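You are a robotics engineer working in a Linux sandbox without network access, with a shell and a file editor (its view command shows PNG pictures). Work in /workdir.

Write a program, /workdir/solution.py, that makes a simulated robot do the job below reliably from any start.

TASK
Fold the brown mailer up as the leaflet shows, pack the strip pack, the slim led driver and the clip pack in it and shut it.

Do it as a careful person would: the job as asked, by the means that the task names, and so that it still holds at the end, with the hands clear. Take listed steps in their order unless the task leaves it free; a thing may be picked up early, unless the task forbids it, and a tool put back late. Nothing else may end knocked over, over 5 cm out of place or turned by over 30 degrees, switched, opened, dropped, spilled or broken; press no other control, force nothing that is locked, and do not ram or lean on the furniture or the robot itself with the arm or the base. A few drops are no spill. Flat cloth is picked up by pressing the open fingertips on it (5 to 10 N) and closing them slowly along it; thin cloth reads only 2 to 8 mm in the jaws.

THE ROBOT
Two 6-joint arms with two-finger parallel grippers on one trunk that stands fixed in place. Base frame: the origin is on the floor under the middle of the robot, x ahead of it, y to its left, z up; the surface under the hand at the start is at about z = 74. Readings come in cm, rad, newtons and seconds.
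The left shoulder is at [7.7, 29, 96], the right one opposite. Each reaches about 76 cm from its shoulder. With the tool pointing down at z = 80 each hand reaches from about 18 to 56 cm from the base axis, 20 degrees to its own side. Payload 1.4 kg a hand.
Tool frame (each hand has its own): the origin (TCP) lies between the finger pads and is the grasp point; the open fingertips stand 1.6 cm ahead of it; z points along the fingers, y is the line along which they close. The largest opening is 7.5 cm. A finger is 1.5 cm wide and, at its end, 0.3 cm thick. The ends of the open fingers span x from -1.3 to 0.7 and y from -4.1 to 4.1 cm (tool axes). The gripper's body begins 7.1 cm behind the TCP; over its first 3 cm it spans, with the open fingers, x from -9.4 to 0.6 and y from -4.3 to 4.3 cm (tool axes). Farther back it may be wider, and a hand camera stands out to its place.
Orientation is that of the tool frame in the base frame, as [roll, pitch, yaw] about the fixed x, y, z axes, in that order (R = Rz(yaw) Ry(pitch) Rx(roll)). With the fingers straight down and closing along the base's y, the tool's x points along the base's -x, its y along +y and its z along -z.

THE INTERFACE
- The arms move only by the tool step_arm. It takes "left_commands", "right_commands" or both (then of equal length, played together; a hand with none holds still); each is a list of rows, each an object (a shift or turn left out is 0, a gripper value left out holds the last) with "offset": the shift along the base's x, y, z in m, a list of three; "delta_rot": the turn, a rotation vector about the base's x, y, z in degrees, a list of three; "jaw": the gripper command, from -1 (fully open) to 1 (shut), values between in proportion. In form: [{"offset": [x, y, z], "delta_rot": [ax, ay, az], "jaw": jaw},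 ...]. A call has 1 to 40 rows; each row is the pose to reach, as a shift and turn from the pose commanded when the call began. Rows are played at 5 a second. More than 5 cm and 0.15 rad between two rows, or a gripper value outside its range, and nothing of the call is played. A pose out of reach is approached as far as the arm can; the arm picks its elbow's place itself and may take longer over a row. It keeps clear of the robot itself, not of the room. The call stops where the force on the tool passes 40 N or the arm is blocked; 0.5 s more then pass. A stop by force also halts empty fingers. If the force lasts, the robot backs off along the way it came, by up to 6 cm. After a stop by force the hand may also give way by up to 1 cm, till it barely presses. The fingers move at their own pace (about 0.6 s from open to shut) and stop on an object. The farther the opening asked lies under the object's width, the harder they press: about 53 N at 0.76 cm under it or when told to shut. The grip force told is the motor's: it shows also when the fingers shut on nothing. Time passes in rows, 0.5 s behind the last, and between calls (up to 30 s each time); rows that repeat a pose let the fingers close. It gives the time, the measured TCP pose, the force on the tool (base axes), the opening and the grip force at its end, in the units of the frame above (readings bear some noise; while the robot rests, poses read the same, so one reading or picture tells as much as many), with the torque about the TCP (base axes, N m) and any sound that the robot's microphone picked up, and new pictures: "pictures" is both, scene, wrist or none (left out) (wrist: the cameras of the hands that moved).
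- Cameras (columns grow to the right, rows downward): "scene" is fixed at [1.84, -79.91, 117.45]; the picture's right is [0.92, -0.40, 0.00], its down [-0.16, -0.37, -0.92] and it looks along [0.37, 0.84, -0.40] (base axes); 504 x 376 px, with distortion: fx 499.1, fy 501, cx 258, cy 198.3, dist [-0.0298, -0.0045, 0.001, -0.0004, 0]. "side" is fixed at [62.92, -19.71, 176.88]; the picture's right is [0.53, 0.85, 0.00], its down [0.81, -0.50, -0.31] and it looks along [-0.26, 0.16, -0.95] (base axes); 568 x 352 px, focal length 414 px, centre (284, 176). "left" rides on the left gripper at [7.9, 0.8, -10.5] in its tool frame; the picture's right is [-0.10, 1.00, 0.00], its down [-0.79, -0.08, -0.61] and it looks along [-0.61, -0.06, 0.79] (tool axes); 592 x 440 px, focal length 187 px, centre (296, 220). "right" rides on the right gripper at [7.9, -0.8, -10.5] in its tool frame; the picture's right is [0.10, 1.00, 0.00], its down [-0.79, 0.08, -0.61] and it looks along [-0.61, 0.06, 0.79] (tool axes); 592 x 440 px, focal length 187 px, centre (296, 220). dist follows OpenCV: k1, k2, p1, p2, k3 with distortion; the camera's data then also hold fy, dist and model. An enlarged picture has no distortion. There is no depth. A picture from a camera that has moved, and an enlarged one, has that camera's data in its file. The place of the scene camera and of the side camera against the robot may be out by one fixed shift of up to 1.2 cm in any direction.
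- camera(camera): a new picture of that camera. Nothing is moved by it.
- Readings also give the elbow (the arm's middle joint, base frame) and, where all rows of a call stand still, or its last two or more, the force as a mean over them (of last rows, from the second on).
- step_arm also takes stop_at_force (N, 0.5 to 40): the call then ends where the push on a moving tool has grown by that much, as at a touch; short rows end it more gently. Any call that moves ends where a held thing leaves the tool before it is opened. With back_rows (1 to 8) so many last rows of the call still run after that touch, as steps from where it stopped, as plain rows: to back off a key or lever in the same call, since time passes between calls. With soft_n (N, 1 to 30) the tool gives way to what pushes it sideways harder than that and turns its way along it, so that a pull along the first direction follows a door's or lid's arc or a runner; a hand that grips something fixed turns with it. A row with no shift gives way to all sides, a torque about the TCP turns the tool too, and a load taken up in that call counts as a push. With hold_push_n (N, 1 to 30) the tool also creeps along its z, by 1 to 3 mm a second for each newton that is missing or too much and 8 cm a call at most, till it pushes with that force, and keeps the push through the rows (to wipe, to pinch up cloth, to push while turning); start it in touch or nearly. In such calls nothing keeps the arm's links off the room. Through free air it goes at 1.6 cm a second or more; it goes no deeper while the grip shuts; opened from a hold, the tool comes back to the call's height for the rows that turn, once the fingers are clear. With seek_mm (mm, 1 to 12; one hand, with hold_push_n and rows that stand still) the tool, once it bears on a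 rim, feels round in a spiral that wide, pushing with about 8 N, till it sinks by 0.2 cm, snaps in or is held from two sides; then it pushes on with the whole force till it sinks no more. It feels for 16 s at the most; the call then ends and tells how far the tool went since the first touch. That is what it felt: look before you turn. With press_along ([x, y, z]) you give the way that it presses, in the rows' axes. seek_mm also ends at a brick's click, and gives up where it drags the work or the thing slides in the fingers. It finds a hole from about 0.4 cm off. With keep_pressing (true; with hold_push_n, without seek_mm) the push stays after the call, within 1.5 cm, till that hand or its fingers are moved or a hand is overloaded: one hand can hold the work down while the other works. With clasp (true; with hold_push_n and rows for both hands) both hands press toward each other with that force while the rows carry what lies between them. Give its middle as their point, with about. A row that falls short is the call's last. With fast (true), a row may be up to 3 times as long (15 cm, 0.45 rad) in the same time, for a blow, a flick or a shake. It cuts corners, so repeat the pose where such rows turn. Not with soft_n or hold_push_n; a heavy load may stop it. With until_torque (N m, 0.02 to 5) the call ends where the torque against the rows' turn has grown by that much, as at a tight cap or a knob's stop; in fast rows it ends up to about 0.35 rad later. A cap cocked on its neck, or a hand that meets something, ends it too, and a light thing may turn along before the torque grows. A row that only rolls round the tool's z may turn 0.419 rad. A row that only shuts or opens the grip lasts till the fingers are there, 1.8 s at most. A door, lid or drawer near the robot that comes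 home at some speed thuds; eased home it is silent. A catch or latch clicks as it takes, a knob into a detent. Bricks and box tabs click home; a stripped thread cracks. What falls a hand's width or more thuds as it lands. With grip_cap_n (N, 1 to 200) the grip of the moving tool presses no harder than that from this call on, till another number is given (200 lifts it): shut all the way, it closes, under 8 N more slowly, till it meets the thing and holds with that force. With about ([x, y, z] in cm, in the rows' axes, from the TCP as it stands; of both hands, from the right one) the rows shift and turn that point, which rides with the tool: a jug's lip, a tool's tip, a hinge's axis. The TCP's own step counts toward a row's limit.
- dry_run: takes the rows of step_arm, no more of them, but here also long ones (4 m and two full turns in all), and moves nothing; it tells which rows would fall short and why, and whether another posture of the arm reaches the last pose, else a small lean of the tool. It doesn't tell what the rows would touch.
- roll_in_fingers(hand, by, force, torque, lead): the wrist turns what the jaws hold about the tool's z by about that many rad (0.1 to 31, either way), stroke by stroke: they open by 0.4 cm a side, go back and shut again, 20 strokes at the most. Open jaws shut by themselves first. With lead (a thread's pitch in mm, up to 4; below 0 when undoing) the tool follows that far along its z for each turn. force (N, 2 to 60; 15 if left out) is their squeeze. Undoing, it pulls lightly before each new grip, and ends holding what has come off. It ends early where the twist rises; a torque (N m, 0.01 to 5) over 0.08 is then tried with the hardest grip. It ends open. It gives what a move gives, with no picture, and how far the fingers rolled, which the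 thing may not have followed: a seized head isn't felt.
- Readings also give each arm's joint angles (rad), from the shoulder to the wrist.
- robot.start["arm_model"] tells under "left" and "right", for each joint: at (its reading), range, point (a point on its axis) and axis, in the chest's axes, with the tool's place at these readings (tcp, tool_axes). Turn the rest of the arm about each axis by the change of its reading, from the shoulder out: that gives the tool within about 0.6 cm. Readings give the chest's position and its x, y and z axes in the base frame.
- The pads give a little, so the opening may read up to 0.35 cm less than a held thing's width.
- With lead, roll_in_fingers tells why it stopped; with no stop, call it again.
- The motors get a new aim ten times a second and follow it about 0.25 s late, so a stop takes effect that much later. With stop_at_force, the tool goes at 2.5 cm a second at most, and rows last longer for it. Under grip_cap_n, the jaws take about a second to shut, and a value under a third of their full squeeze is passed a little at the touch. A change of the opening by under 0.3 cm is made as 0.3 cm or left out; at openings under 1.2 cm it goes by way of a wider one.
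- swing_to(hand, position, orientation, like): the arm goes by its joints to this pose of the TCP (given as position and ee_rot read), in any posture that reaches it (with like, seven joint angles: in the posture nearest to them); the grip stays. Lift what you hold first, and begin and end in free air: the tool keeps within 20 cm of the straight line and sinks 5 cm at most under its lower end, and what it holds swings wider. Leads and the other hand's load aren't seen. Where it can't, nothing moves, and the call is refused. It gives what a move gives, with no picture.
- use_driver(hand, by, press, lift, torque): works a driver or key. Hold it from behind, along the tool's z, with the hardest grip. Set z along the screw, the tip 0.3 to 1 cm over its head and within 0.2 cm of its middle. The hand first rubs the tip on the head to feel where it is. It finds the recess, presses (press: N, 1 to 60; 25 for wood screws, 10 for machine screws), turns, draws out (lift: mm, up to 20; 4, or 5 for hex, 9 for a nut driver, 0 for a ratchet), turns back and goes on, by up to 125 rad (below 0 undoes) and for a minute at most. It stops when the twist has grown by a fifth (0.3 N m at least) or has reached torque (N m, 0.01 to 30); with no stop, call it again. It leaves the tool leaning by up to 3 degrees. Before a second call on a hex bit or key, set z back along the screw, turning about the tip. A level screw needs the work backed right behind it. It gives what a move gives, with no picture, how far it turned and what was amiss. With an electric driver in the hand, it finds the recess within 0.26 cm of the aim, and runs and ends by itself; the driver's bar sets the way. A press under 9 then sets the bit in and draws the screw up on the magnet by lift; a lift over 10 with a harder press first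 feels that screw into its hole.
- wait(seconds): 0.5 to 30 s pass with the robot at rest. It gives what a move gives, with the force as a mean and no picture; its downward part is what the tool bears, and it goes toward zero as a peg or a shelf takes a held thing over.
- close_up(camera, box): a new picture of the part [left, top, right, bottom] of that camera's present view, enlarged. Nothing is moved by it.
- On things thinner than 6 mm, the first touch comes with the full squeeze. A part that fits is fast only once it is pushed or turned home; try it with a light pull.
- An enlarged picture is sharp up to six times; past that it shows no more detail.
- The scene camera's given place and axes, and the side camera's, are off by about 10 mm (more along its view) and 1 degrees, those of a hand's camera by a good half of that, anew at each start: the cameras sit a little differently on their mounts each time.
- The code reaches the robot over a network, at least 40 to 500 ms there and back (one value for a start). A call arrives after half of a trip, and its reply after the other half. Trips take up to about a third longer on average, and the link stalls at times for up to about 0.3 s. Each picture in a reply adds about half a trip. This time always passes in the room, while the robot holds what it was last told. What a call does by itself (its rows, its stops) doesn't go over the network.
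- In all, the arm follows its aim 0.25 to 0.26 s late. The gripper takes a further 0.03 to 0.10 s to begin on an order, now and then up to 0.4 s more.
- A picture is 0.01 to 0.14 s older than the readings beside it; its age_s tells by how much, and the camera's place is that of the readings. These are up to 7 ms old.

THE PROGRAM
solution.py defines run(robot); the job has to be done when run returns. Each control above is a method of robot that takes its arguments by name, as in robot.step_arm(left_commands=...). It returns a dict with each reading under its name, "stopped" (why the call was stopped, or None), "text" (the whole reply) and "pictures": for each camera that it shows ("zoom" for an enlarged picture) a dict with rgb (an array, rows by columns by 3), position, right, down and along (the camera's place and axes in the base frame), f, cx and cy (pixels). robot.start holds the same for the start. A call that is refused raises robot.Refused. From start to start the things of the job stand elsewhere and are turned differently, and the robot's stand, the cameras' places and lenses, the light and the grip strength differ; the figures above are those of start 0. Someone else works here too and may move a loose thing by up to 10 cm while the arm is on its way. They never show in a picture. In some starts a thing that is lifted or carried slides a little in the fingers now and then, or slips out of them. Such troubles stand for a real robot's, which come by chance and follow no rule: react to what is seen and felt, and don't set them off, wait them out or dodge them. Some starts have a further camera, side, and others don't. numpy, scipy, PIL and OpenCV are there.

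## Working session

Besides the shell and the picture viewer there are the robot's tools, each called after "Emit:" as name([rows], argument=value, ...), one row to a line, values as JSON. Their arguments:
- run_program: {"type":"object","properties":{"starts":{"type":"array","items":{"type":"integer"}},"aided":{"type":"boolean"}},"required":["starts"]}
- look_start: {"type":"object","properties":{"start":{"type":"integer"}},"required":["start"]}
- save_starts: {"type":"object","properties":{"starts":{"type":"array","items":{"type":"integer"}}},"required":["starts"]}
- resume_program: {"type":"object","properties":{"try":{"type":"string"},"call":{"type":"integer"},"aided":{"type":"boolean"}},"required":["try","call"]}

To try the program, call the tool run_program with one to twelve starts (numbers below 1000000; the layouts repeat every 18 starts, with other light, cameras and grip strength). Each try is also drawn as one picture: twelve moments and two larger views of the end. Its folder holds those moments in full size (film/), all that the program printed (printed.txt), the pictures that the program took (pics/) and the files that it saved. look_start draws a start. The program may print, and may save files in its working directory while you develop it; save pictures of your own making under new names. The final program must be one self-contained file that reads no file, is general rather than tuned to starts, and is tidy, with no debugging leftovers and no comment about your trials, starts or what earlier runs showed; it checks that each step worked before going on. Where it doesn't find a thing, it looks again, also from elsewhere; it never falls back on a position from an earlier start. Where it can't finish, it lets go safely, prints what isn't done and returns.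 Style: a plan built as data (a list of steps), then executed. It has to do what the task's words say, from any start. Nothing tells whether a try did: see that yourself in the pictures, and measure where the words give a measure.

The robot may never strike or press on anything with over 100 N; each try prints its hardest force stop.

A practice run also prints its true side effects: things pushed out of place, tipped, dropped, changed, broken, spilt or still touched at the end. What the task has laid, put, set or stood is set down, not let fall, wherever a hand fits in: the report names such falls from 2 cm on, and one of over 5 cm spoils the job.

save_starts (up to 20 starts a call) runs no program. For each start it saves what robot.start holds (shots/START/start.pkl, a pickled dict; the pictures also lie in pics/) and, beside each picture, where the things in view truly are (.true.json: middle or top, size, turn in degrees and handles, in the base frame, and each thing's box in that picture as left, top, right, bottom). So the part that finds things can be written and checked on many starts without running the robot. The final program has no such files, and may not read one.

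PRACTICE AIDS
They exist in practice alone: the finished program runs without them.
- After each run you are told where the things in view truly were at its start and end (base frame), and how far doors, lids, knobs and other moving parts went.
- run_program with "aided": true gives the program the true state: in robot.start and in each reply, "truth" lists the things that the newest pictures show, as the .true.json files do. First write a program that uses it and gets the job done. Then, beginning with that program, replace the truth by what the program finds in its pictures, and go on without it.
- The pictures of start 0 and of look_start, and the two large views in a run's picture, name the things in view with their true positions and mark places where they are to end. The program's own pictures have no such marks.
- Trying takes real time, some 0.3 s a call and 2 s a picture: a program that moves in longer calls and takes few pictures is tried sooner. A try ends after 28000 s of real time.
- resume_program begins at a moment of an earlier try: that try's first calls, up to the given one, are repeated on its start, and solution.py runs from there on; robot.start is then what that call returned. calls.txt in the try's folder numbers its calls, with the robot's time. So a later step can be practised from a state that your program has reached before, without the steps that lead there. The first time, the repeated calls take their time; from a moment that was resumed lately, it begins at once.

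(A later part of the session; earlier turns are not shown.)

```bash
cd /workdir && ./L 210 | sed 's/lag\[[-0. 1]*\] //g' | head -150
```

```text
/workdir/runs/076_start2/
resumed 186.9_52.75_12.93_79.25_52.09_-13.16_79.53.pkl off [0.00 -0.01 0.01 -0.01 0.00 0.01 0.02]
#106 188s raise_front_wall:1062 L[5.6 9.6 3.9] lag[0.2 0.3 0.1] F[-5 1 1] w0.19 R[2.7 13.5 4.0] F[3 2 -0] w0.19 box[-1.7 -1.2 -8.0] Rbe=2 back=87 Lbe=5 base=2
#107 190s raise_front_wall:1064/let_go:689 L[6.0 11.9 3.9] F[2 0 -1] w3.01 Lbe=-2
#108 191s raise_front_wall:1064/let_go:690 L[5.8 15.0 6.9] lag[-0.1 -0.0 -0.3] F[-0 -0 -2] w3.01 
#109 193s raise_front_wall:1065 R[7.8 11.5 3.5] lag[0.2 -0.1 0.1] F[-5 -0 2] w0.19 box[0.1 0.3 -0.8] Rbe=-2 back=72 base=7
#110 197s raise_front_wall:1066 L[-2.1 20.0 16.9] F[-1 0 -1] w4.99 box[0.1 0.3 -0.8] 
#111 201s raise_front_wall:1068 L[-11.1 8.2 9.4] F[0 -0 2] w4.99 box[0.1 0.3 -0.8] 
  LOOK raise_front_wall:1069 0.2s err[0.24 -0.02 0.34] base 7/7 back 72/72 front 1/1 Lbe -4/-2 
#114 205s raise_front_wall:1070 L[-8.5 5.3 2.0] lag[-0.4 0.1 -0.3] F[-2 1 3] w5.02 box[0.4 -0.1 0.0] 
   !! #115 step_arm ['stopped in row 11 (left hand): the held thing left the tool; the commanded pose is now the measured one']
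#116 209s raise_front_wall:1071 L[-7.8 5.1 3.6] lag[0.5 -0.1 0.6] F[-2 1 3] w0.90 box[0.9 -0.2 -0.3] front=27 back=75 base=9
#117 215s raise_front_wall:1073/grip:680 L[-7.8 5.1 3.6] lag[0.5 -0.1 0.6] F[-1 1 4] w0.90 box[0.9 -0.2 -0.3] 
#118 217s raise_front_wall:1073/grip:683 L[-7.8 5.0 3.5] lag[0.4 -0.2 0.5] F[-1 0 3] w1.24 box[0.8 -0.2 -0.2] front=22
#119 223s raise_front_wall:1073/grip:684 L[-7.6 5.0 3.7] lag[0.7 -0.2 0.7] F[-1 0 1] w0.43 box[0.6 -0.2 0.1] front=35
#120 225s raise_front_wall:1073/grip:683 L[-7.7 5.0 3.6] lag[0.6 -0.2 0.6] F[0 -0 1] w0.78 box[0.4 -0.1 0.3] front=29
#121 226s raise_front_wall:1073/grip:684 L[-7.5 4.9 3.8] lag[0.8 -0.3 0.8] F[-0 0 1] w0.25 box[0.3 -0.1 0.5] front=38
#122 228s raise_front_wall:1077 R[7.7 11.7 3.2] lag[0.2 0.1 -0.2] F[5 -0 -2] w3.01 Rbe=-5
#123 230s raise_front_wall:1078 R[6.7 17.9 12.6] lag[0.5 -0.1 -0.1] F[5 1 -1] w3.01 
#124 232s raise_front_wall:1079 L[-5.3 5.0 4.0] lag[0.4 -0.2 0.1] F[-4 0 2] w0.22 box[0.5 -0.3 -1.1] front=86 base=6
   !! #125 step_arm ["stopped in row 8 (left hand): the force on the tool changed by as much as was asked; the commanded pose now lies on the row's line, as far along as the tool got"]
#125 235s raise_front_wall:1081 L[-5.3 5.0 2.9] F[-1 -0 2] w0.22 box[0.5 -0.3 -1.1] front=92 base=0
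#126 239s raise_front_wall:1082 R[-6.7 14.9 21.0] lag[0.3 -0.1 0.0] F[3 -1 2] w0.00 box[0.5 -0.3 -1.4] 
  LOOK raise_front_wall:1083 0.2s err[0.20 -0.05 -0.18] base 0/0 front 92/92 back 74/74 Rbe -6/-5 
=== call 129, 241 s: centre the mailer
#130 243s centre_mailer:1090 L[-10.9 4.6 3.0] lag[0.6 -0.0 0.0] F[-2 1 3] w0.22 box[-4.0 0.7 9.9] front=90
  LOOK centre_mailer:1092 0.2s err[0.26 -0.11 -0.02] base 1/1 front 89/90 back 74/74 
#133 245s centre_mailer:1095/settle:697 L[-5.9 5.0 2.8] lag[0.5 -0.3 0.1] F[2 -1 2] w0.22 
  LOOK centre_mailer:1096 0.2s err[0.23 -0.10 -0.24] base 1/0 front 89/90 back 74/74 
=== call 136, 247 s: fold the right ears
#137 250s fold_ear:1110 R[9.1 16.4 2.4] lag[0.5 -0.0 0.1] F[-1 1 1] w0.00 
#138 256s fold_ear:1111 R[6.3 5.3 2.5] F[-0 1 2] w0.00 Rbe=172 back=69
#139 259s fold_ear:1113 R[2.9 14.7 8.5] lag[0.4 -0.0 -0.2] F[-1 -1 -1] w0.00 Rbe=90
#140 261s fold_ear:1110 R[-7.3 16.5 2.9] lag[0.4 -0.1 0.1] F[-1 -0 2] w0.00 
#141 268s fold_ear:1111 R[-4.6 5.2 1.6] lag[1.5 -0.1 -0.1] F[5 3 -1] w0.00 box[-0.1 -0.2 -1.7] Rfe=172 back=71
#142 271s fold_ear:1113 R[-1.5 14.7 7.5] lag[0.5 -0.0 -0.2] F[0 -0 -2] w0.00 box[-0.1 -0.1 -1.3] Rfe=92
#143 274s fold_ears:1121 R[-6.5 14.8 21.0] lag[0.5 -0.2 -0.0] F[4 -1 1] w0.00 
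  LOOK fold_ears:1122 0.2s err[0.25 -0.08 0.08] back 71/71 front 89/90 Rbe 86/90 Rfe 85/92 FIXED Rfe 
=== call 146, 276 s: change hands
#147 280s change_hands:1133 R[-5.6 9.0 8.9] lag[0.3 -0.1 0.1] F[-0 1 -0] w4.00 
#148 281s change_hands:1134 R[-5.6 5.2 3.0] lag[0.3 0.0 0.0] F[-2 2 1] w4.00 
#149 283s change_hands:1135/grip:680 R[-5.6 5.2 3.0] lag[0.3 -0.0 0.0] F[-1 1 1] w0.22 box[0.3 -0.0 0.9] 
#150 284s change_hands:1139/let_go:689 L[-5.9 5.0 2.7] F[-1 0 1] w3.04 box[0.3 0.0 1.1] 
#151 286s change_hands:1139/let_go:690 L[-5.9 8.9 8.4] lag[-0.0 0.1 -0.3] F[-0 -1 -2] w3.04 box[0.3 0.0 1.2] 
#152 287s change_hands:1140/settle:697 R[-5.7 5.2 2.9] lag[0.6 -0.1 0.3] F[0 1 10] w0.22 box[0.3 0.1 1.5] front=88
#153 290s change_hands:1141 L[-6.9 15.1 20.8] lag[0.1 0.1 -0.2] F[1 -1 -1] w0.00 box[0.3 0.1 1.5] 
  LOOK change_hands:1142 0.2s err[-0.02 0.19 -0.02] front 86/88 back 72/72 
=== call 156, 292 s: fold the left ears
#157 295s fold_ear:1110 L[8.5 16.7 2.3] F[2 1 0] w0.00 
#158 301s fold_ear:1111 L[5.8 5.4 2.5] lag[-0.4 0.0 -0.1] F[-0 1 2] w0.00 back=70 Lbe=172
#159 304s fold_ear:1113 L[2.6 14.8 8.6] lag[-0.1 0.1 -0.3] F[1 0 -3] w0.00 Lbe=91
#160 306s fold_ear:1110 L[-7.8 16.6 2.7] F[0 0 2] w0.00 
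#161 313s fold_ear:1111 L[-5.1 5.3 1.5] F[7 3 0] w0.00 box[-0.2 0.3 1.5] Lfe=172
#162 316s fold_ear:1113 L[-2.1 14.7 7.6] lag[-0.1 0.0 -0.3] F[1 -1 -3] w0.00 box[-0.2 0.3 1.4] Lfe=92
#163 319s fold_ears:1121 L[-7.1 15.0 20.7] lag[-0.1 -0.0 -0.3] F[1 -1 -2] w0.00 box[-0.2 0.4 1.3] 
  LOOK fold_ears:1122 0.2s err[-0.02 0.22 -0.23] back 70/70 front 86/88 Lbe 92/91 Lfe 91/92 
=== call 166, 321 s: hold both walls
#167 324s hold_both_walls:1152 L[14.5 7.3 15.6] lag[-0.2 0.1 0.1] F[-3 -0 1] w0.00 
#168 326s hold_both_walls:1153 L[7.6 7.4 17.2] lag[-0.0 0.1 -0.2] F[4 1 -0] w0.00 back=88
#169 328s hold_both_walls:1154 L[8.6 13.4 20.1] lag[0.1 0.0 -0.5] F[-2 -0 -1] w0.00 
#170 330s hold_both_walls:1155 L[-7.0 15.0 20.9] F[2 1 1] w0.00 
  LOOK hold_both_walls:1156 0.2s err[-0.09 0.20 -0.05] back 87/88 front 86/88 
#173 333s hold_both_walls:1159 L[0.9 9.4 8.1] F[-3 2 0] w3.50 
#174 335s hold_both_walls:1160 L[0.9 9.4 1.2] F[-0 1 2] w3.50 
#175 337s hold_both_walls:1161/grip:680 L[0.9 9.5 1.1] F[-1 2 2] w0.22 Lfe=90
#176 338s hold_both_walls:1162/let_go:689 R[-5.8 4.8 3.0] lag[0.4 -0.1 0.1] F[-2 1 1] w3.01 
#177 339s hold_both_walls:1162/let_go:690 R[-6.0 8.6 8.6] lag[0.3 -0.0 -0.2] F[1 -1 -3] w3.01 
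=== call 178, 341 s: lock the right side
#179 344s lock_side:1217 R[-6.4 14.9 20.9] lag[0.6 -0.1 -0.1] F[-1 -1 -0] w0.00 
  LOOK lock_side:1218 0.2s err[0.13 0.21 0.01] back 88/88 front 91/88 FIXED front 
#182 347s raise_side:1175 L[0.9 9.7 3.3] lag[-0.1 0.2 -0.4] F[-1 0 -3] w0.22 R[-2.1 27.0 6.0] lag[0.4 0.0 -0.0] F[1 -0 1] w0.00 box[-0.1 0.3 0.0] 
#183 350s raise_side:1176 R[-2.1 22.3 0.6] lag[0.4 0.3 -0.3] F[-0 2 2] w0.00 box[0.1 0.9 -0.3] base=2
#184 351s raise_side:1177 L[1.4 10.0 1.2] lag[0.3 0.5 0.0] F[0 3 3] w0.22 R[-0.9 21.0 3.2] lag[0.4 0.1 -0.3] F[1 2 -3] w0.00 box[0.4 1.0 -0.7] Router=10 Rtop=9 Rinner=8 Lfe=93 Lbe=93
#185 353s raise_side:1178 R[-0.9 17.8 8.3] lag[0.5 0.0 -0.2] F[-0 2 -2] w0.00 box[0.2 0.8 -0.8] Router=36 base=0
  LOOK lock_side:1220 0.2s err[0.08 0.14 -0.00] Router 46/36 Rtop -0/10 FIXED Router FIXED Rtop 
#188 356s roll_side:1188 R[-1.2 9.8 11.6] lag[0.3 -0.0 -0.3] F[-1 2 -0] w0.00 Router=85 Rtop=7 Rinner=6
#189 360s roll_side:1192 R[-1.0 7.8 5.0] lag[0.7 -0.6 0.7] F[1 -1 -0] w7.28 Router=90 Rtop=70 Rinner=12
#190 362s roll_side:1195 R[-0.6 7.7 4.1] lag[0.7 -0.5 0.4] F[-2 1 3] w4.15 Rtop=99 Rinner=22
#191 364s roll_side:1197 R[-0.4 7.5 1.8] lag[0.9 -0.4 0.4] F[-2 3 4] w4.06 Rinner=47
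#192 366s roll_side:1198 R[-0.3 9.2 1.5] lag[1.0 -0.4 0.4] F[-1 -0 6] w0.87 Rfe=90 Rtop=74 Rinner=106
#193 367s seat_side:1206 R[-0.3 9.2 1.5] lag[1.0 -0.4 0.4] F[-2 -1 8] w0.87 
#194 368s seat_side:1208 R[-0.6 9.4 1.2] lag[0.7 -0.1 0.1] F[-0 -0 3] w2.98 Rtop=78 Rinner=101
#195 370s seat_side:1209 R[-0.5 9.5 8.8] lag[0.5 -0.0 -0.2] F[-0 -0 -1] w2.98 
#196 371s seat_side:1210 R[0.0 9.2 8.5] lag[0.5 -0.1 0.0] F[-2 2 0] w0.00 
   !! #197 step_arm ['heard: click, click']
#197 374s seat_side:1211 R[-0.0 9.2 6.7] lag[0.5 -0.1 0.8] F[-3 1 18] w0.00 Rtop=86 Rinner=94
#198 375s seat_side:1212 R[-0.1 9.3 8.8] lag[0.4 -0.0 -0.2] F[-0 -1 -2] w0.00 
=== call 199, 376 s: hold the right side
#200 377s hold_locked_side:1228 R[-0.7 9.5 8.8] lag[0.3 -0.0 -0.2] F[3 -1 0] w3.01 
#201 379s hold_locked_side:1229 R[-0.7 9.4 3.0] lag[0.3 -0.1 0.0] F[0 0 1] w3.01 
#202 380s hold_locked_side:1230/grip:680 R[-0.5 9.4 3.0] lag[0.5 -0.1 0.0] F[-1 1 1] w0.90 
#203 381s hold_locked_side:1231/let_go:689 L[0.9 8.9 1.1] F[-1 1 2] w3.01 box[-0.2 -0.3 1.0] Lbe=91
#204 383s hold_locked_side:1231/let_go:690 L[-3.2 8.8 6.7] lag[-0.1 0.0 -0.2] F[3 -2 -1] w3.01 box[-0.3 -0.3 1.3] 
=== call 205, 384 s: lock the left side
#206 386s lock_side:1217 L[-6.8 15.0 20.9] lag[0.2 0.0 -0.1] F[4 -0 1] w0.00 box[-0.3 -0.3 1.5] lid=-2
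  LOOK lock_side:1218 0.2s err[0.09 0.08 -0.01] back 87/88 front 91/87 FIXED front 
#209 389s raise_side:1175 R[-0.5 9.2 5.3] lag[0.3 0.1 -0.2] F[-0 -1 -3] w0.87 L[-2.6 27.1 5.8] lag[-0.1 0.1 -0.2] F[-2 -1 1] w0.00 box[-0.4 -0.1 0.6] 
#210 391s raise_side:1176 L[-2.5 22.4 0.5] lag[0.0 0.4 -0.4] F[-2 1 2] w0.00 box[-0.3 -0.7 0.4] Louter=2 base=2
#211 393s raise_side:1177 R[-0.3 9.8 3.1] lag[0.5 0.6 0.1] F[-0 4 3] w0.87 L[-1.3 21.1 3.1] lag[-0.0 0.3 -0.3] F[-2 3 -2] w0.00 box[0.2 -0.8 -0.5] Louter=11 Ltop=10 Linner=9
#212 395s raise_side:1178 L[-1.4 18.0 8.2] lag[-0.0 0.2 -0.3] F[2 3 -3] w0.00 box[-0.0 -0.5 -0.4] Louter=36 base=0
  LOOK lock_side:1220 0.2s err[0.07 -0.01 0.09] Louter 43/37 Ltop 2/9 FIXED Louter FIXED Ltop 
#215 398s roll_side:1188 L[-1.7 10.0 11.5] lag[-0.2 0.2 -0.4] F[-1 1 -0] w0.00 Louter=86 Ltop=6 Linner=5
#216 401s roll_side:1192 L[-1.5 8.0 4.7] lag[0.2 -0.4 0.4] F[-0 0 -0] w7.28 Louter=90 Ltop=78 Linner=12
#217 404s roll_side:1195 L[-1.3 8.0 3.7] lag[-0.0 -0.2 0.0] F[-1 2 4] w3.97 Lfe=91 Ltop=99 Linner=33
#218 406s roll_side:1197 L[-1.0 7.9 1.6] lag[0.3 -0.1 0.2] F[2 -0 2] w4.09 Linner=50
   !! #219 step_arm ['stopped in row 6 (left hand): the held thing left the tool; the commanded pose is now the measured one']
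   !! #220 step_arm ['heard: click, click']
#220 409s roll_side:1198 L[-1.2 9.5 1.2] F[-0 0 0] w0.90 Ltop=82 Linner=99
#221 410s seat_side:1206 L[-1.2 9.5 1.1] F[2 -1 3] w0.84 
#222 412s seat_side:1208 L[-1.2 9.6 1.1] F[-1 1 1] w2.94 Lfe=90 Linner=97
#223 413s seat_side:1209 L[-1.0 9.5 8.8] lag[-0.0 0.0 -0.2] F[1 2 -2] w2.94 
#224 414s seat_side:1210 L[-0.5 9.3 8.6] F[-3 1 0] w0.00 
#225 417s seat_side:1211 L[-0.5 9.2 6.7] lag[0.0 -0.1 0.8] F[-4 1 20] w0.00 Ltop=94 Linner=86
#226 418s seat_side:1212 L[-0.6 9.3 8.7] lag[-0.1 -0.0 -0.3] F[1 -0 -2] w0.00 box[-0.0 0.3 0.9] 
=== call 227, 419 s: let go of the box
#228 421s let_go_of_box:1235/let_go:689 R[0.3 9.2 3.1] lag[0.5 0.2 0.1] F[-3 1 1] w2.94 box[-0.0 0.3 0.9] 
#229 422s let_go_of_box:1235/let_go:690 R[-3.2 9.2 10.1] lag[0.4 0.3 -0.1] F[3 -2 -1] w2.94 box[-0.0 0.3 0.9] 
#230 424s let_go_of_box:1236 L[-6.8 15.0 20.9] lag[0.2 -0.0 -0.1] F[3 -1 0] w0.00 R[-6.5 15.3 21.0] lag[0.5 0.3 0.0] F[-0 -0 -0] w2.94 box[-0.0 0.3 0.9] 
  LOOK let_go_of_box:1237 0.2s err[-0.16 0.06 0.13] back 89/88 front 90/89 
=== call 233, 426 s: pack the slim led driver
#234 428s pack:1401 L[-6.9 27.1 21.0] F[-3 -2 -1] w0.00 
#235 432s pick:1323 L[1.1 36.7 8.1] F[-2 1 0] w7.47 
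#237 435s pick:1332 L[1.2 40.0 0.6] F[-2 -0 0] w6.17 
#238 438s pick:1333 L[1.2 39.9 0.6] F[-0 -0 2] w3.78 
#239 440s pack:1408 L[1.1 39.9 3.4] lag[-0.1 -0.1 -0.2] F[1 1 -2] w3.78 sl[41.5 39.9 77.6 -89.0 0.0]
#240 448s pack:1409 L[-0.7 -3.0 9.4] F[-2 4 -0] w3.78 sl[40.7 -3.0 83.6 92.0 22.0]
#241 451s pack:1411 L[2.5 -3.0 1.7] F[-3 1 4] w3.78 sl[43.8 -2.9 75.8 92.0 22.0]
#242 452s pack:1412/release:1343 L[2.6 -3.0 1.7] F[-3 2 2] w4.77 sl[43.9 -2.8 75.2 94.0 0.0]
#243 454s pack:1412/release:1344 L[-0.5 -3.1 9.3] F[0 -2 -1] w4.77 
#244 458s pack:1413 L[-6.8 15.0 20.9] lag[0.2 -0.0 -0.1] F[4 -1 0] w4.77 
  LOOK pack:1414 0.2s err[-0.16 0.09 0.21] back 89/89 front 90/89 
=== call 247, 460 s: pack the clip pack
#248 461s pack:1401 L[-7.0 27.0 20.8] lag[-0.0 -0.0 -0.2] F[-3 -2 -1] w4.77 
#249 464s pick:1323 L[6.8 34.6 8.4] F[-3 -0 1] w7.47 
#251 467s pick:1332 L[8.3 34.6 0.5] F[-1 1 2] w6.57 
#252 470s pick:1333 L[8.4 34.6 0.5] F[-1 0 1] w4.15 
#253 471s pack:1408 L[8.3 34.6 3.2] lag[-0.1 -0.1 -0.3] F[1 0 -2] w4.15 cl[48.7 35.0 77.5 179.0 0.0]
#254 477s pack:1409 L[-0.8 4.8 9.5] lag[-0.2 0.0 0.0] F[-3 3 -0] w4.15 cl[40.4 4.9 83.8 91.0 22.0]
#255 479s pack:1411 L[2.4 4.9 1.6] lag[-0.2 0.1 0.0] F[-5 3 3] w4.15 cl[43.6 5.1 75.9 91.0 22.0]
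#256 481s pack:1412/release:1343 L[2.5 4.8 1.6] F[-1 -0 2] w5.15 cl[43.9 5.1 75.1 92.0 0.0]
#257 483s pack:1412/release:1344 L[-0.6 4.7 9.3] lag[0.0 -0.1 -0.2] F[1 -1 -2] w5.15 
#258 487s pack:1413 L[-6.8 15.1 20.9] lag[0.2 0.1 -0.1] F[3 -1 1] w5.15 
  LOOK pack:1414 0.2s err[-0.14 0.03 0.10] back 89/89 front 90/89 
=== call 261, 489 s: pack the strip pack
#262 490s pack:1401 R[-6.6 27.4 21.0] lag[0.4 0.4 -0.0] F[-3 -2 -1] w2.94 
#263 493s pick:1323 R[-2.8 35.3 8.4] lag[0.5 0.2 0.2] F[-1 0 2] w7.50 
#265 496s pick:1332 R[-0.7 35.3 0.5] lag[0.4 0.2 0.0] F[-3 -0 2] w5.61 
#266 499s pick:1333 R[-0.6 35.3 0.5] lag[0.5 0.2 0.0] F[-1 -0 1] w3.13 st[41.4 -35.5 74.8 -179.0 0.0]
#267 500s pack:1408 R[-0.3 35.5 3.4] lag[0.4 0.2 -0.1] F[-1 -1 -3] w3.13 st[41.7 -35.7 77.7 -178.0 1.0]
#268 506s pack:1409 R[-0.2 -0.3 9.5] lag[0.5 0.2 0.1] F[-3 4 -0] w3.13 st[41.1 -0.1 83.6 -88.0 2.0]
```

View /workdir/runs/076_start2/film.png

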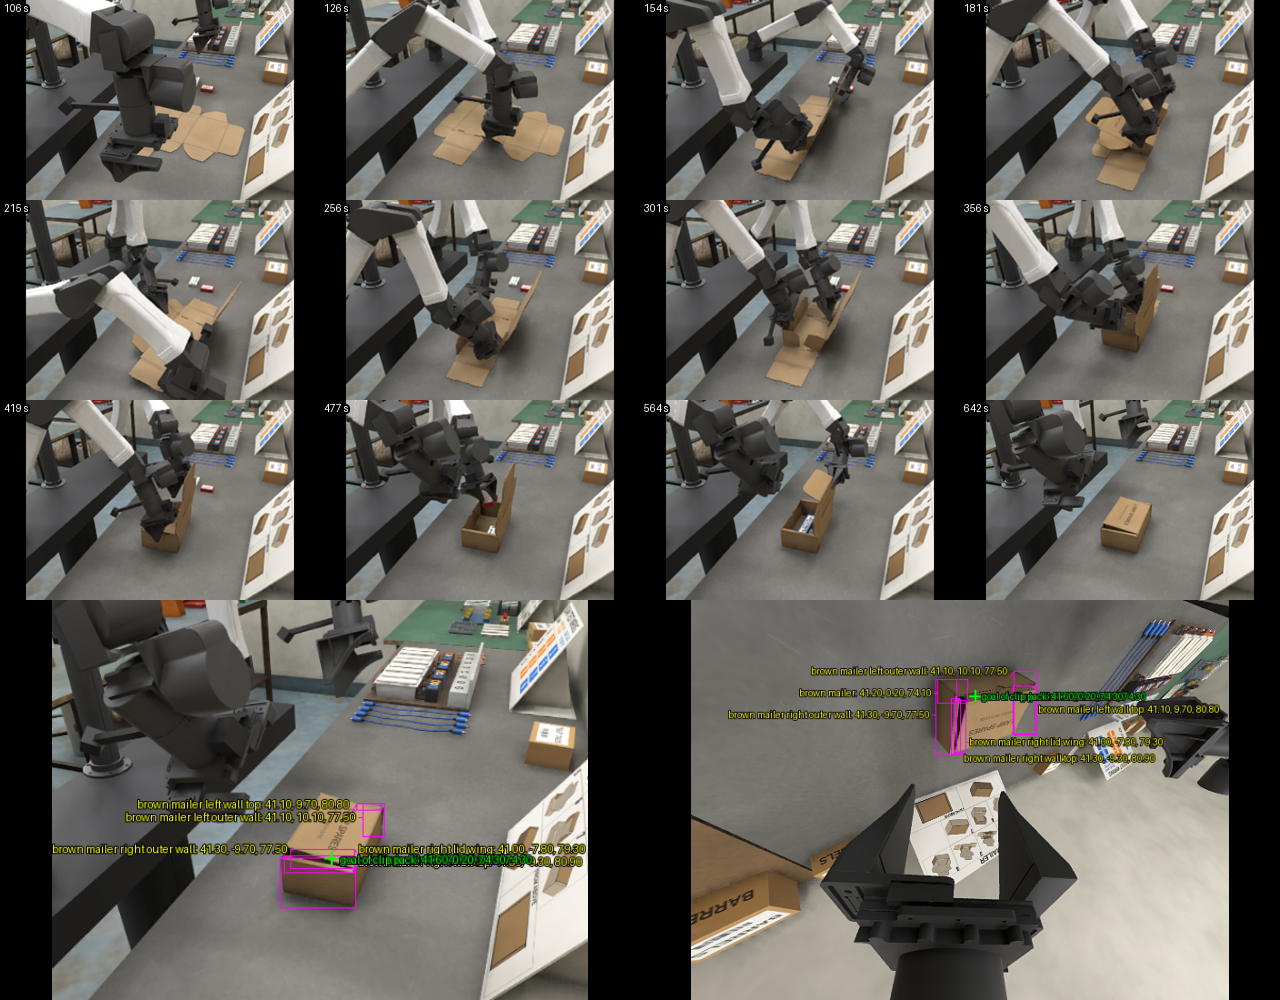

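```bash
cd /workdir && ./L 230 | sed 's/lag\[[-0. 1]*\] //g' | tail -n +151
```

```text
   !! #269 step_arm ['the right forearm leant on something, up to 21 N']
#269 508s pack:1411 R[1.0 -1.6 2.2] lag[2.1 -1.1 1.3] F[-2 2 17] w3.10 lid=-11 st[42.6 1.2 76.9 -86.0 1.0]
#270 510s pack:1412/release:1343 R[0.8 -1.4 1.8] lag[1.8 -0.8 0.9] F[-2 1 11] w4.12 
#271 512s pack:1412/release:1344 R[-0.1 -0.3 9.2] lag[0.5 0.2 -0.2] F[2 -1 -1] w4.12 lid=-0 st[41.3 0.3 76.9 -86.0 0.0] sl[43.3 -3.3 75.2 95.0 0.0]
#272 516s pack:1413 R[-6.6 15.4 20.9] lag[0.4 0.4 -0.1] F[4 1 1] w4.12 
  LOOK pack:1414 0.2s err[-0.14 0.01 0.03] back 89/89 front 90/89 
=== call 275, 518 s: hold the lid
#276 518s hold_lid:1424 L[-6.8 15.0 20.9] lag[0.2 -0.0 -0.1] F[-0 -1 -0] w5.15 R[-6.5 15.4 20.9] lag[0.5 0.4 -0.1] F[2 0 -0] w4.12 
  LOOK hold_lid:1426 0.2s err[-0.14 0.02 -0.00] back 89/89 lid -0/-0 
#279 524s hold_lid:1428 L[6.0 14.7 21.0] lag[-0.1 0.2 -0.0] F[-5 -0 0] w5.15 
#280 526s hold_lid:1429 L[6.2 6.7 15.1] lag[0.1 0.0 0.2] F[-1 1 1] w5.15 
#281 528s hold_lid:1430/grip:680 L[6.1 6.8 14.9] F[-3 0 0] w0.22 back=89 cl[44.3 5.1 75.2 91.0 0.0]
=== call 282, 529 s: fold the tuck flap
#283 531s fold_tuck:1446 R[8.9 3.3 22.8] lag[0.3 0.2 0.1] F[-5 1 -2] w0.00 front=89 st[41.6 0.4 76.9 -87.0 0.0]
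#284 535s fold_tuck:1447 R[5.5 4.0 16.6] lag[2.5 -0.3 1.4] F[5 1 6] w0.00 box[-0.2 0.2 -4.8] back=91 Lwing=3 lid=4 tuck=12 st[41.2 0.1 76.9 -89.0 0.0] sl[43.0 -3.5 75.2 92.0 0.0]
#285 539s fold_tuck:1448 R[2.5 9.4 26.9] lag[0.5 0.3 -0.3] F[-0 0 -3] w0.00 box[-0.2 -0.2 -1.5] Lwing=1 lid=-0 tuck=2 st[41.0 -0.2 76.9 -89.0 0.0] sl[42.8 -3.8 75.2 93.0 0.0] cl[43.8 4.7 75.2 93.0 0.0]
#286 540s fold_tuck:1449 R[-6.6 15.2 21.0] lag[0.4 0.2 0.0] F[4 0 0] w0.00 box[-0.1 -0.1 -1.5] 
  LOOK fold_tuck:1450 0.2s err[-0.11 -0.20 -0.14] back 91/90 tuck 3/2 
#289 544s fold_tuck:1446 R[8.2 3.3 23.0] lag[0.4 0.3 0.3] F[2 -1 1] w0.00 
#290 548s fold_tuck:1447 R[5.4 3.6 17.0] lag[2.9 -0.6 2.0] F[5 1 10] w0.00 box[-0.2 0.1 -3.2] lid=4 tuck=22 sl[42.6 -3.7 75.2 90.0 0.0]
#291 551s fold_tuck:1448 R[1.9 9.3 26.9] lag[0.6 0.3 -0.2] F[-0 -0 -2] w0.00 lid=-0 tuck=10 st[40.7 -0.3 76.9 -91.0 0.0] sl[42.3 -4.0 75.2 90.0 0.0]
#292 552s fold_tuck:1449 R[-6.5 15.2 21.1] lag[0.5 0.2 0.1] F[4 -0 1] w0.00 
  LOOK fold_tuck:1450 0.2s err[-0.02 -0.02 -0.26] back 91/90 tuck 12/10 
#295 556s fold_tuck:1446 R[8.0 3.3 23.0] lag[0.3 0.2 0.3] F[0 1 2] w0.00 
#296 560s fold_tuck:1447 R[2.5 3.8 16.1] lag[0.1 -0.5 1.0] F[-2 1 6] w0.00 lid=2 tuck=123
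#297 563s fold_tuck:1448 R[1.7 9.4 26.8] lag[0.5 0.3 -0.2] F[-0 0 -2] w0.00 tuck=64
#298 564s fold_tuck:1449 R[-6.7 15.1 21.1] lag[0.3 0.1 0.1] F[2 1 0] w0.00 
  LOOK fold_tuck:1450 0.2s err[0.16 0.05 0.10] back 91/90 tuck 68/64 
=== call 301, 566 s: fold the wings
#302 571s fold_wing:1464 R[7.8 13.2 13.1] lag[0.4 0.3 -0.1] F[4 2 -2] w0.00 st[41.0 -0.3 76.9 -91.0 0.0] sl[42.6 -3.9 75.2 91.0 0.0]
#303 575s fold_wing:1467 R[4.2 8.8 13.2] lag[0.5 0.4 -0.4] F[4 3 -2] w5.33 Rwing=85 st[40.7 -0.1 76.9 -91.0 0.0] sl[42.3 -3.8 75.2 90.0 0.0]
#304 578s fold_wing:1467 R[5.8 4.6 13.3] lag[0.5 0.4 -0.1] F[-3 3 1] w1.21 box[0.2 0.4 -0.2] Rwing=166 lid=0 cl[43.8 5.0 75.1 94.0 0.0]
#305 579s fold_wing:1468/grip:680 R[5.9 4.6 13.3] lag[0.5 0.3 0.1] F[-4 2 1] w0.68 box[0.1 0.4 -0.5] Rwing=172
#306 580s fold_wings:1482/let_go:689 L[6.0 7.1 14.9] F[-3 -0 1] w4.03 box[0.1 0.5 -0.4] 
#307 582s fold_wings:1482/let_go:690 L[5.8 14.2 20.0] lag[-0.1 0.1 -0.4] F[1 -0 -1] w4.03 box[0.2 0.5 -0.8] 
#308 584s fold_wing:1464 L[7.4 13.0 13.2] F[-1 -0 1] w0.00 box[0.2 0.5 -1.0] 
#309 588s fold_wing:1467 L[3.9 8.7 13.3] lag[0.1 0.3 -0.3] F[-2 1 -0] w5.36 box[-0.3 0.5 0.7] Lwing=100 cl[43.3 5.1 75.2 95.0 0.0]
#310 591s fold_wing:1467 L[5.1 4.3 13.3] F[-5 2 1] w1.21 box[-0.1 0.4 -0.4] Lwing=169 sl[42.2 -3.5 75.2 90.0 0.0] cl[43.7 5.1 75.1 93.0 0.0]
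#311 592s fold_wing:1468/grip:680 L[5.3 4.3 13.3] F[-5 3 2] w0.84 box[-0.1 0.4 -0.4] Lwing=172
#312 595s leave_wing:1475 R[4.6 15.7 16.0] lag[0.4 0.3 -0.2] F[1 -0 -2] w5.15 box[-0.0 0.3 0.8] Rwing=103
#313 598s leave_wing:1475 L[4.1 15.4 15.9] lag[-0.1 -0.1 -0.2] F[0 0 -2] w5.15 box[0.2 0.3 -0.4] Lwing=100 st[41.0 -0.1 76.9 -92.0 0.0] sl[42.5 -3.7 75.2 90.0 0.0] cl[44.0 4.9 75.1 93.0 0.0]
#314 602s fold_wings:1486 L[-7.0 15.0 21.0] F[-0 0 -0] w5.15 R[-6.6 15.2 21.1] lag[0.4 0.2 0.1] F[4 0 0] w5.15 box[0.2 0.3 -0.4] 
  LOOK fold_wings:1487 0.2s err[0.17 0.11 0.22] back 91/90 lid -1/0 tuck 68/64 Lwing 100/100 Rwing 103/103 
=== call 317, 604 s: shut the lid
#318 608s shut_lid:1494 L[6.7 1.4 3.9] F[5 -0 -2] w0.00 
#319 612s shut_lid:1497 R[6.1 -2.7 21.6] lag[0.4 0.3 0.1] F[-6 3 -2] w4.65 
#320 616s shut_lid:1498 R[-0.8 -3.1 14.0] lag[1.0 -0.1 0.6] F[-0 1 5] w5.77 lid=26 tuck=101
#321 618s shut_lid:1504 L[6.6 1.5 3.8] lag[-0.1 -0.0 -0.2] F[3 -1 -2] w0.00 R[-1.6 -2.9 12.5] lag[0.5 0.1 0.2] F[2 -4 4] w5.08 lid=38 tuck=106 sl[42.2 -3.7 75.2 90.0 0.0] cl[43.6 4.9 75.1 94.0 0.0]
#322 619s shut_lid:1504 L[6.6 1.5 3.9] lag[-0.1 -0.0 -0.2] F[0 -0 -2] w0.00 R[-2.2 -2.9 11.3] lag[0.5 0.1 0.2] F[0 -1 4] w4.65 lid=47 tuck=111 st[40.7 -0.1 76.9 -91.0 0.0]
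#323 621s shut_lid:1504 L[6.6 1.5 4.1] F[2 -1 -2] w0.00 R[-2.3 -3.0 10.6] lag[0.4 0.2 0.1] F[1 -1 4] w4.37 lid=53 tuck=114
#324 622s shut_lid:1504 L[6.7 1.5 4.1] F[-1 0 -0] w0.00 R[-2.5 -3.0 9.8] lag[0.5 0.2 0.2] F[-1 -1 4] w4.40 lid=58 st[41.0 0.0 76.9 -92.0 0.0] sl[42.5 -3.7 75.2 90.0 0.0] cl[43.9 5.0 75.1 94.0 0.0]
#325 624s shut_lid:1504 L[6.7 1.4 4.1] F[5 -0 -2] w0.00 R[-2.8 -2.9 8.8] lag[0.4 0.3 0.2] F[-0 -2 4] w4.62 lid=64 tuck=110
#326 630s shut_lid:1509 R[-3.9 -3.2 7.2] lag[1.6 -0.2 1.2] F[-3 3 18] w7.41 Rwing=107 lid=81 tuck=98
#327 632s shut_lid:1511 R[-4.8 -2.7 12.8] lag[0.5 0.3 -0.2] F[-1 0 -2] w7.44 
#328 634s shut_lid:1512 L[8.2 9.5 11.9] lag[0.1 0.0 -0.3] F[3 0 -1] w0.00 
#329 638s shut_lid:1513 L[-6.8 15.0 21.0] lag[0.2 -0.0 0.0] F[2 2 0] w0.00 R[-6.4 15.3 21.0] lag[0.6 0.3 0.0] F[2 -0 1] w7.44 
  LOOK shut_lid:1514 0.2s err[0.16 0.07 0.06] lid 140/81 tuck 101/98 FIXED lid 
=== call 332, 640 s: withdraw
#333 641s withdraw:1520 L[-6.9 20.1 23.8] lag[0.1 0.1 -0.2] F[-1 -1 -2] w7.50 R[-6.6 20.3 23.9] lag[0.4 0.3 -0.1] F[-2 -1 -2] w7.44 
=== call 334, 642 s: END
final {'Rfe': 90, 'Router': 90, 'Rtop': 86, 'Rinner': 93, 'front': 89, 'Rbe': 90, 'back': 91, 'Lfe': 90, 'Rwing': 108, 'Louter': 90, 'Ltop': 93, 'Lbe': 90, 'Linner': 87, 'Lwing': 100, 'lid': 81, 'tuck': 98, 'base': 0}
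```

```bash
cd /workdir && cat dev/clear.py && cat > solution.py <<'E'
def run(robot):
    print(robot.start['right_joint angles'], robot.start['right_position'], robot.start['right_ee_rot'])
    robot.camera(camera='scene')
    robot.close_up(camera='scene',box=[150,40,400,330])
    robot.close_up(camera='left',box=[150,100,450,400])
    try: robot.camera(camera='side')
    except robot.Refused as e: print(e)
E
```

```text
"""offline clearance of a hand against the mailer and the table (mailer frame, z from the table)"""
import numpy as np
from kin import *
from card import *
def _line(a,b,g=.35): a,b=np.array(a,float),np.array(b,float);n=max(2,int(np.linalg.norm(b-a)/g)+1);return a+(b-a)*np.linspace(0,1,n)[:,None]
def _finger():
    P=[]
    for z in np.r_[np.arange(1.6,-6.4,-.3),-6.4]:
        x0=np.interp(-z,[-1.6,3.6,5.2],[-.45,-5.5,-9.4]);t=np.interp(-z,[-1.6,1,5.1],[.22,.65,2.5])
        c=[(x0,0,z),(.6,0,z),(.6,t,z),(x0,t,z)]
        for a,b in zip(c,c[1:]+c[:1]): P.append(_line(a,b,.5))
    return np.concatenate(P)
FINGER=_finger()
def _box(lo,hi,g=.8):
    A=[np.linspace(l,h,max(2,int((h-l)/g)+1)) for l,h in zip(lo,hi)];G=np.stack(np.meshgrid(*A),-1).reshape(-1,3)
    return G[(np.isclose(G,lo)|np.isclose(G,hi)).any(1)]
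def _cyl(a,b,r,g=1.2):
    a,b=np.array(a,float),np.array(b,float);F=frame(b-a,[.3,.5,.81]);t=np.linspace(0,2*np.pi,14,endpoint=False)
    ring=np.cos(t)[:,None]*F[:,0]+np.sin(t)[:,None]*F[:,1]
    return np.concatenate([(_line(a,b,g)[:,None]+r*ring).reshape(-1,3),a+.5*r*ring,b+.5*r*ring])
RAIL=_box([-9.4,-4.4,-8.6],[.6,4.4,-6.4]);CYL=_cyl([-4.4,0,-8.6],[-4.4,0,-19.5],2.9)
CAM={h:np.concatenate([_box([7.2,.8*s-1.1,-13.3],[9.6,.8*s+1.1,-10.6],.6),_line([-1.5,0,-12.3],[8,.8*s,-12.3])]) for h,s in SIDE.items()}
def hand_parts(h,T,w,W):
    near=FINGER[:,2]>.7;P={}
    for s,n in((1,'+'),(-1,'-')):
        f=FINGER*[1,s,1]+[0,s*w/2,0];P['tip'+n]=apply(T,f[near]);P['fin'+n]=apply(T,f[~near])
    P.update(rail=apply(T,RAIL),cyl=apply(T,CYL),cam=apply(T,CAM[h]))
    q=ik(h,W@T)
    if q is not None:
        _,ps,ax=fk(h,q,True);ps=apply(inv(W),ps);ax=ax@W[:3,:3];a=ax[4]*-SIDE[h]*-1
        P['j5']=_cyl(ps[4]+3*a,ps[4]+9*a,3.4);P['j4']=_cyl(ps[3]-4*ax[3],ps[3]+4*ax[3],3.6);P['arm']=_cyl(ps[2],ps[3],3.2,2.5)
    return P
def poly_dist(poly,Q):
    poly=np.asarray(poly,float);a=poly[:,None];d=np.roll(poly,-1,0)[:,None]-a;r=Q[None,:,:2]-a
    t=np.clip((r*d).sum(-1)/np.maximum((d*d).sum(-1),1e-9),0,1);e=np.linalg.norm(r-t[...,None]*d,axis=-1).min(0)
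    e[inside(poly,Q[:,:2])]=0
    return np.hypot(e,Q[:,2])-TH/2
def clearance(h,T,w,ang,W,below=1.):
    F=frames(pose([0,0,TH/2]),ang);P=hand_parts(h,T,w,W);names=list(P);A=np.concatenate([P[n] for n in names]);lab=np.repeat(np.arange(len(names)),[len(P[n]) for n in names]);out={}
    for i,n in enumerate(names):
        z=P[n][:,2].min()
        if z<below: out['table',n]=z
    for n in NAMES:
        Q=apply(inv(F[n]),A);m=np.abs(Q[:,2])<below+.2
        if not m.any() or abs(F[n][2,2])>.999 and F[n][2,3]<.3: continue
        d=poly_dist(PANELS[n][3],Q[m])
        for i in np.unique(lab[m][d<below]): out[n,names[i]]=d[lab[m]==i].min()
    return out,P
def report(h,T,w,ang,W,below=.8,skip=()):
    c,P=clearance(h,T,w,ang,W,below);q=ik(h,W@T);m=margin(h,W@T)
    A=apply(W,np.concatenate([P[n] for n in P if n!='arm']));low=A[A[:,2]<95]
    j='' if q is None else 'j%d'%(np.argmin(np.minimum(q-LO,HI-q))+1)
    return 'm=%.2f%s xmin=%.0f '%(m,j,low[:,0].min() if len(low) else 99)+' '.join('%s/%s %.1f'%(a.replace('left ','L').replace('right ','R'),b,d) for (a,b),d in sorted(c.items(),key=lambda k:k[1]) if not(b[:3]=='tip' and (a in skip or 'all' in skip)))
def gap(P,Q):
    from scipy.spatial import cKDTree
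    return cKDTree(np.concatenate(list(P.values()))).query(np.concatenate(list(Q.values())))[0].min()
def Wof(x,y=0,az=0): return pose([x,y,74],rot([0,0,np.radians(az)]))
def worst(h,T,w,angs,W,skip=(),cap=3.,table=True):
    """smallest clearance over several states; the tips and, near them, the fingers may touch the panels in skip"""
    best=(cap,'')
    for A in angs:
        c,_=clearance(h,T,w,A,W,cap)
        for (a,p),d in c.items():
            if p[:3] in('tip','fin') and (a in skip): 
                if p[:3]=='tip' or d>.2: continue
            if d<best[0]: best=(d,a+'/'+p)
    return best
def search(f,x0,sig,n=300,seed=0,lo=None,hi=None):
    rng=np.random.default_rng(seed);x=np.array(x0,float);fx=f(x);sig=np.array(sig,float)
    for i in range(n):
        y=x+sig*rng.standard_normal(len(x))*rng.choice([1,.4,.15])
        if lo is not None: y=np.clip(y,lo,hi)
        fy=f(y)
        if fy[0]>=fx[0]: x,fx=y,fy
    return np.round(x,1).tolist(),fx
```

Emit:
resume_program(try="076_start2", call=269, aided=true)

```text
start 2: the program ran to its end; ended at 510 s after 4 calls; force stops 0; side effects: order strips is still touched; mailer flap is still touched; picture: runs/077_start2/film.png
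truly, at the start (base frame, cm): brown mailer middle [36.3, 6.1, 74.1], turned -97.0 degrees; strip pack middle [26.1, -25.4, 74.8], turned -113.0 degrees; brown mailer inside top [36.7, 6.0, 74.3], turned -97.0 degrees; slim led driver middle [41.6, 39.9, 74.9], turned -89.0 degrees; clip pack middle [58.9, 34.8, 74.8], turned 174.0 degrees; brown mailer right front ear middle [25.9, -4.9, 74.1], turned to -0.0 degrees (shut 90.0, open 0.0); blue plug middle [26.3, 65.8, 74.7], turned -90.0 degrees; brown mailer right outer wall middle [34.8, -7.0, 74.1], turned to -0.0 degrees (shut 90.0, open 0.0); brown mailer right wall top middle [34.4, -10.7, 74.1], turned to 0.0 degrees (shut 90.0, open 0.0); brown mailer right inner wall middle [33.9, -14.3, 74.1], turned to 0.0 degrees (shut 90.0, open 0.0); brown mailer front wall middle [27.2, 7.1, 74.1], turned to 0.0 degrees (shut 90.0, open 0.0); blue test lead middle [40.7, 65.7, 74.3]; brown mailer right back ear middle [44.0, -7.0, 74.1], turned to 0.0 degrees (shut 90.0, open 0.0); brown mailer back wall middle [45.5, 5.0, 74.1], turned to -0.0 degrees (shut 90.0, open 0.0); brown mailer left front ear middle [28.7, 19.2, 74.1], turned to -0.0 degrees (shut 90.0, open 0.0); brown mailer right lid wing middle [53.3, -7.2, 74.1], turned to 0.0 degrees (shut 90.0, open 0.0)
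truly, at the end (base frame, cm): brown mailer middle [41.2, 0.1, 74.1], turned -88.0 degrees; strip pack middle [42.6, 1.2, 76.9], turned -86.0 degrees; brown mailer inside top [41.6, 0.1, 74.3], turned -88.0 degrees; slim led driver middle [43.8, -2.8, 75.2], turned 94.0 degrees; clip pack middle [43.9, 5.1, 75.1], turned 92.0 degrees; brown mailer back wall middle [47.3, 0.3, 77.5], turned to 87.9 degrees (shut 90.0, open 0.0); brown mailer front wall middle [35.3, 0.0, 77.5], turned to 89.3 degrees (shut 90.0, open 0.0); brown mailer left inner wall middle [41.0, 9.3, 77.5], turned to 86.2 degrees (shut 90.0, open 0.0); brown mailer left back ear middle [44.4, 9.7, 77.5], turned to 89.5 degrees (shut 90.0, open 0.0); brown mailer left outer wall middle [41.0, 10.0, 77.5], turned to 89.6 degrees (shut 90.0, open 0.0); brown mailer left wall top middle [41.0, 9.7, 80.8], turned to 93.2 degrees (shut 90.0, open 0.0); brown mailer left front ear middle [37.7, 9.6, 77.4], turned to 89.5 degrees (shut 90.0, open 0.0); brown mailer right inner wall middle [41.5, -9.0, 77.6], turned to 92.9 degrees (shut 90.0, open 0.0); brown mailer lid middle [48.7, 0.3, 86.4], turned to -11.2 degrees (shut 90.0, open 0.0); brown mailer right back ear middle [44.9, -9.3, 77.5], turned to 89.5 degrees (shut 90.0, open 0.0); brown mailer right wall top middle [41.5, -9.4, 80.9], turned to 86.5 degrees (shut 90.0, open 0.0)
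truly, parts that move: brown mailer right front ear turns from 90 (shut) to 0 (open) degrees: -0 at the start, -0 to 172 on the way, 89.5 at the end; brown mailer right outer wall turns from 90 (shut) to 0 (open) degrees: -0 at the start, -0.2 to 90.4 on the way, 89.6 at the end; brown mailer right wall top turns from 90 (shut) to 0 (open) degrees: 0 at the start, 0 to 99.5 on the way, 86.5 at the end; brown mailer right inner wall turns from 90 (shut) to 0 (open) degrees: 0 at the start, 0 to 106.2 on the way, 92.9 at the end; brown mailer front wall turns from 90 (shut) to 0 (open) degrees: 0 at the start, 0 to 92.1 on the way, 89.3 at the end; brown mailer right back ear turns from 90 (shut) to 0 (open) degrees: 0 at the start, -5.2 to 171.6 on the way, 89.5 at the end; brown mailer back wall turns from 90 (shut) to 0 (open) degrees: -0 at the start, -0 to 89.2 on the way, 87.9 at the end; brown mailer left front ear turns from 90 (shut) to 0 (open) degrees: -0 at the start, -0 to 172 on the way, 89.5 at the end
[0.719, 0.853, 0.0, 1.395, 0.641, 1.337, -0.848] [41.74, 2.09, 78.38] [-3.1, 0.341, -1.538]
```

```bash
cd /workdir && ./P 'zoom|side' 2 1
```

```text
['319_zoom.png', '320_zoom.png', '321_side.png']
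```

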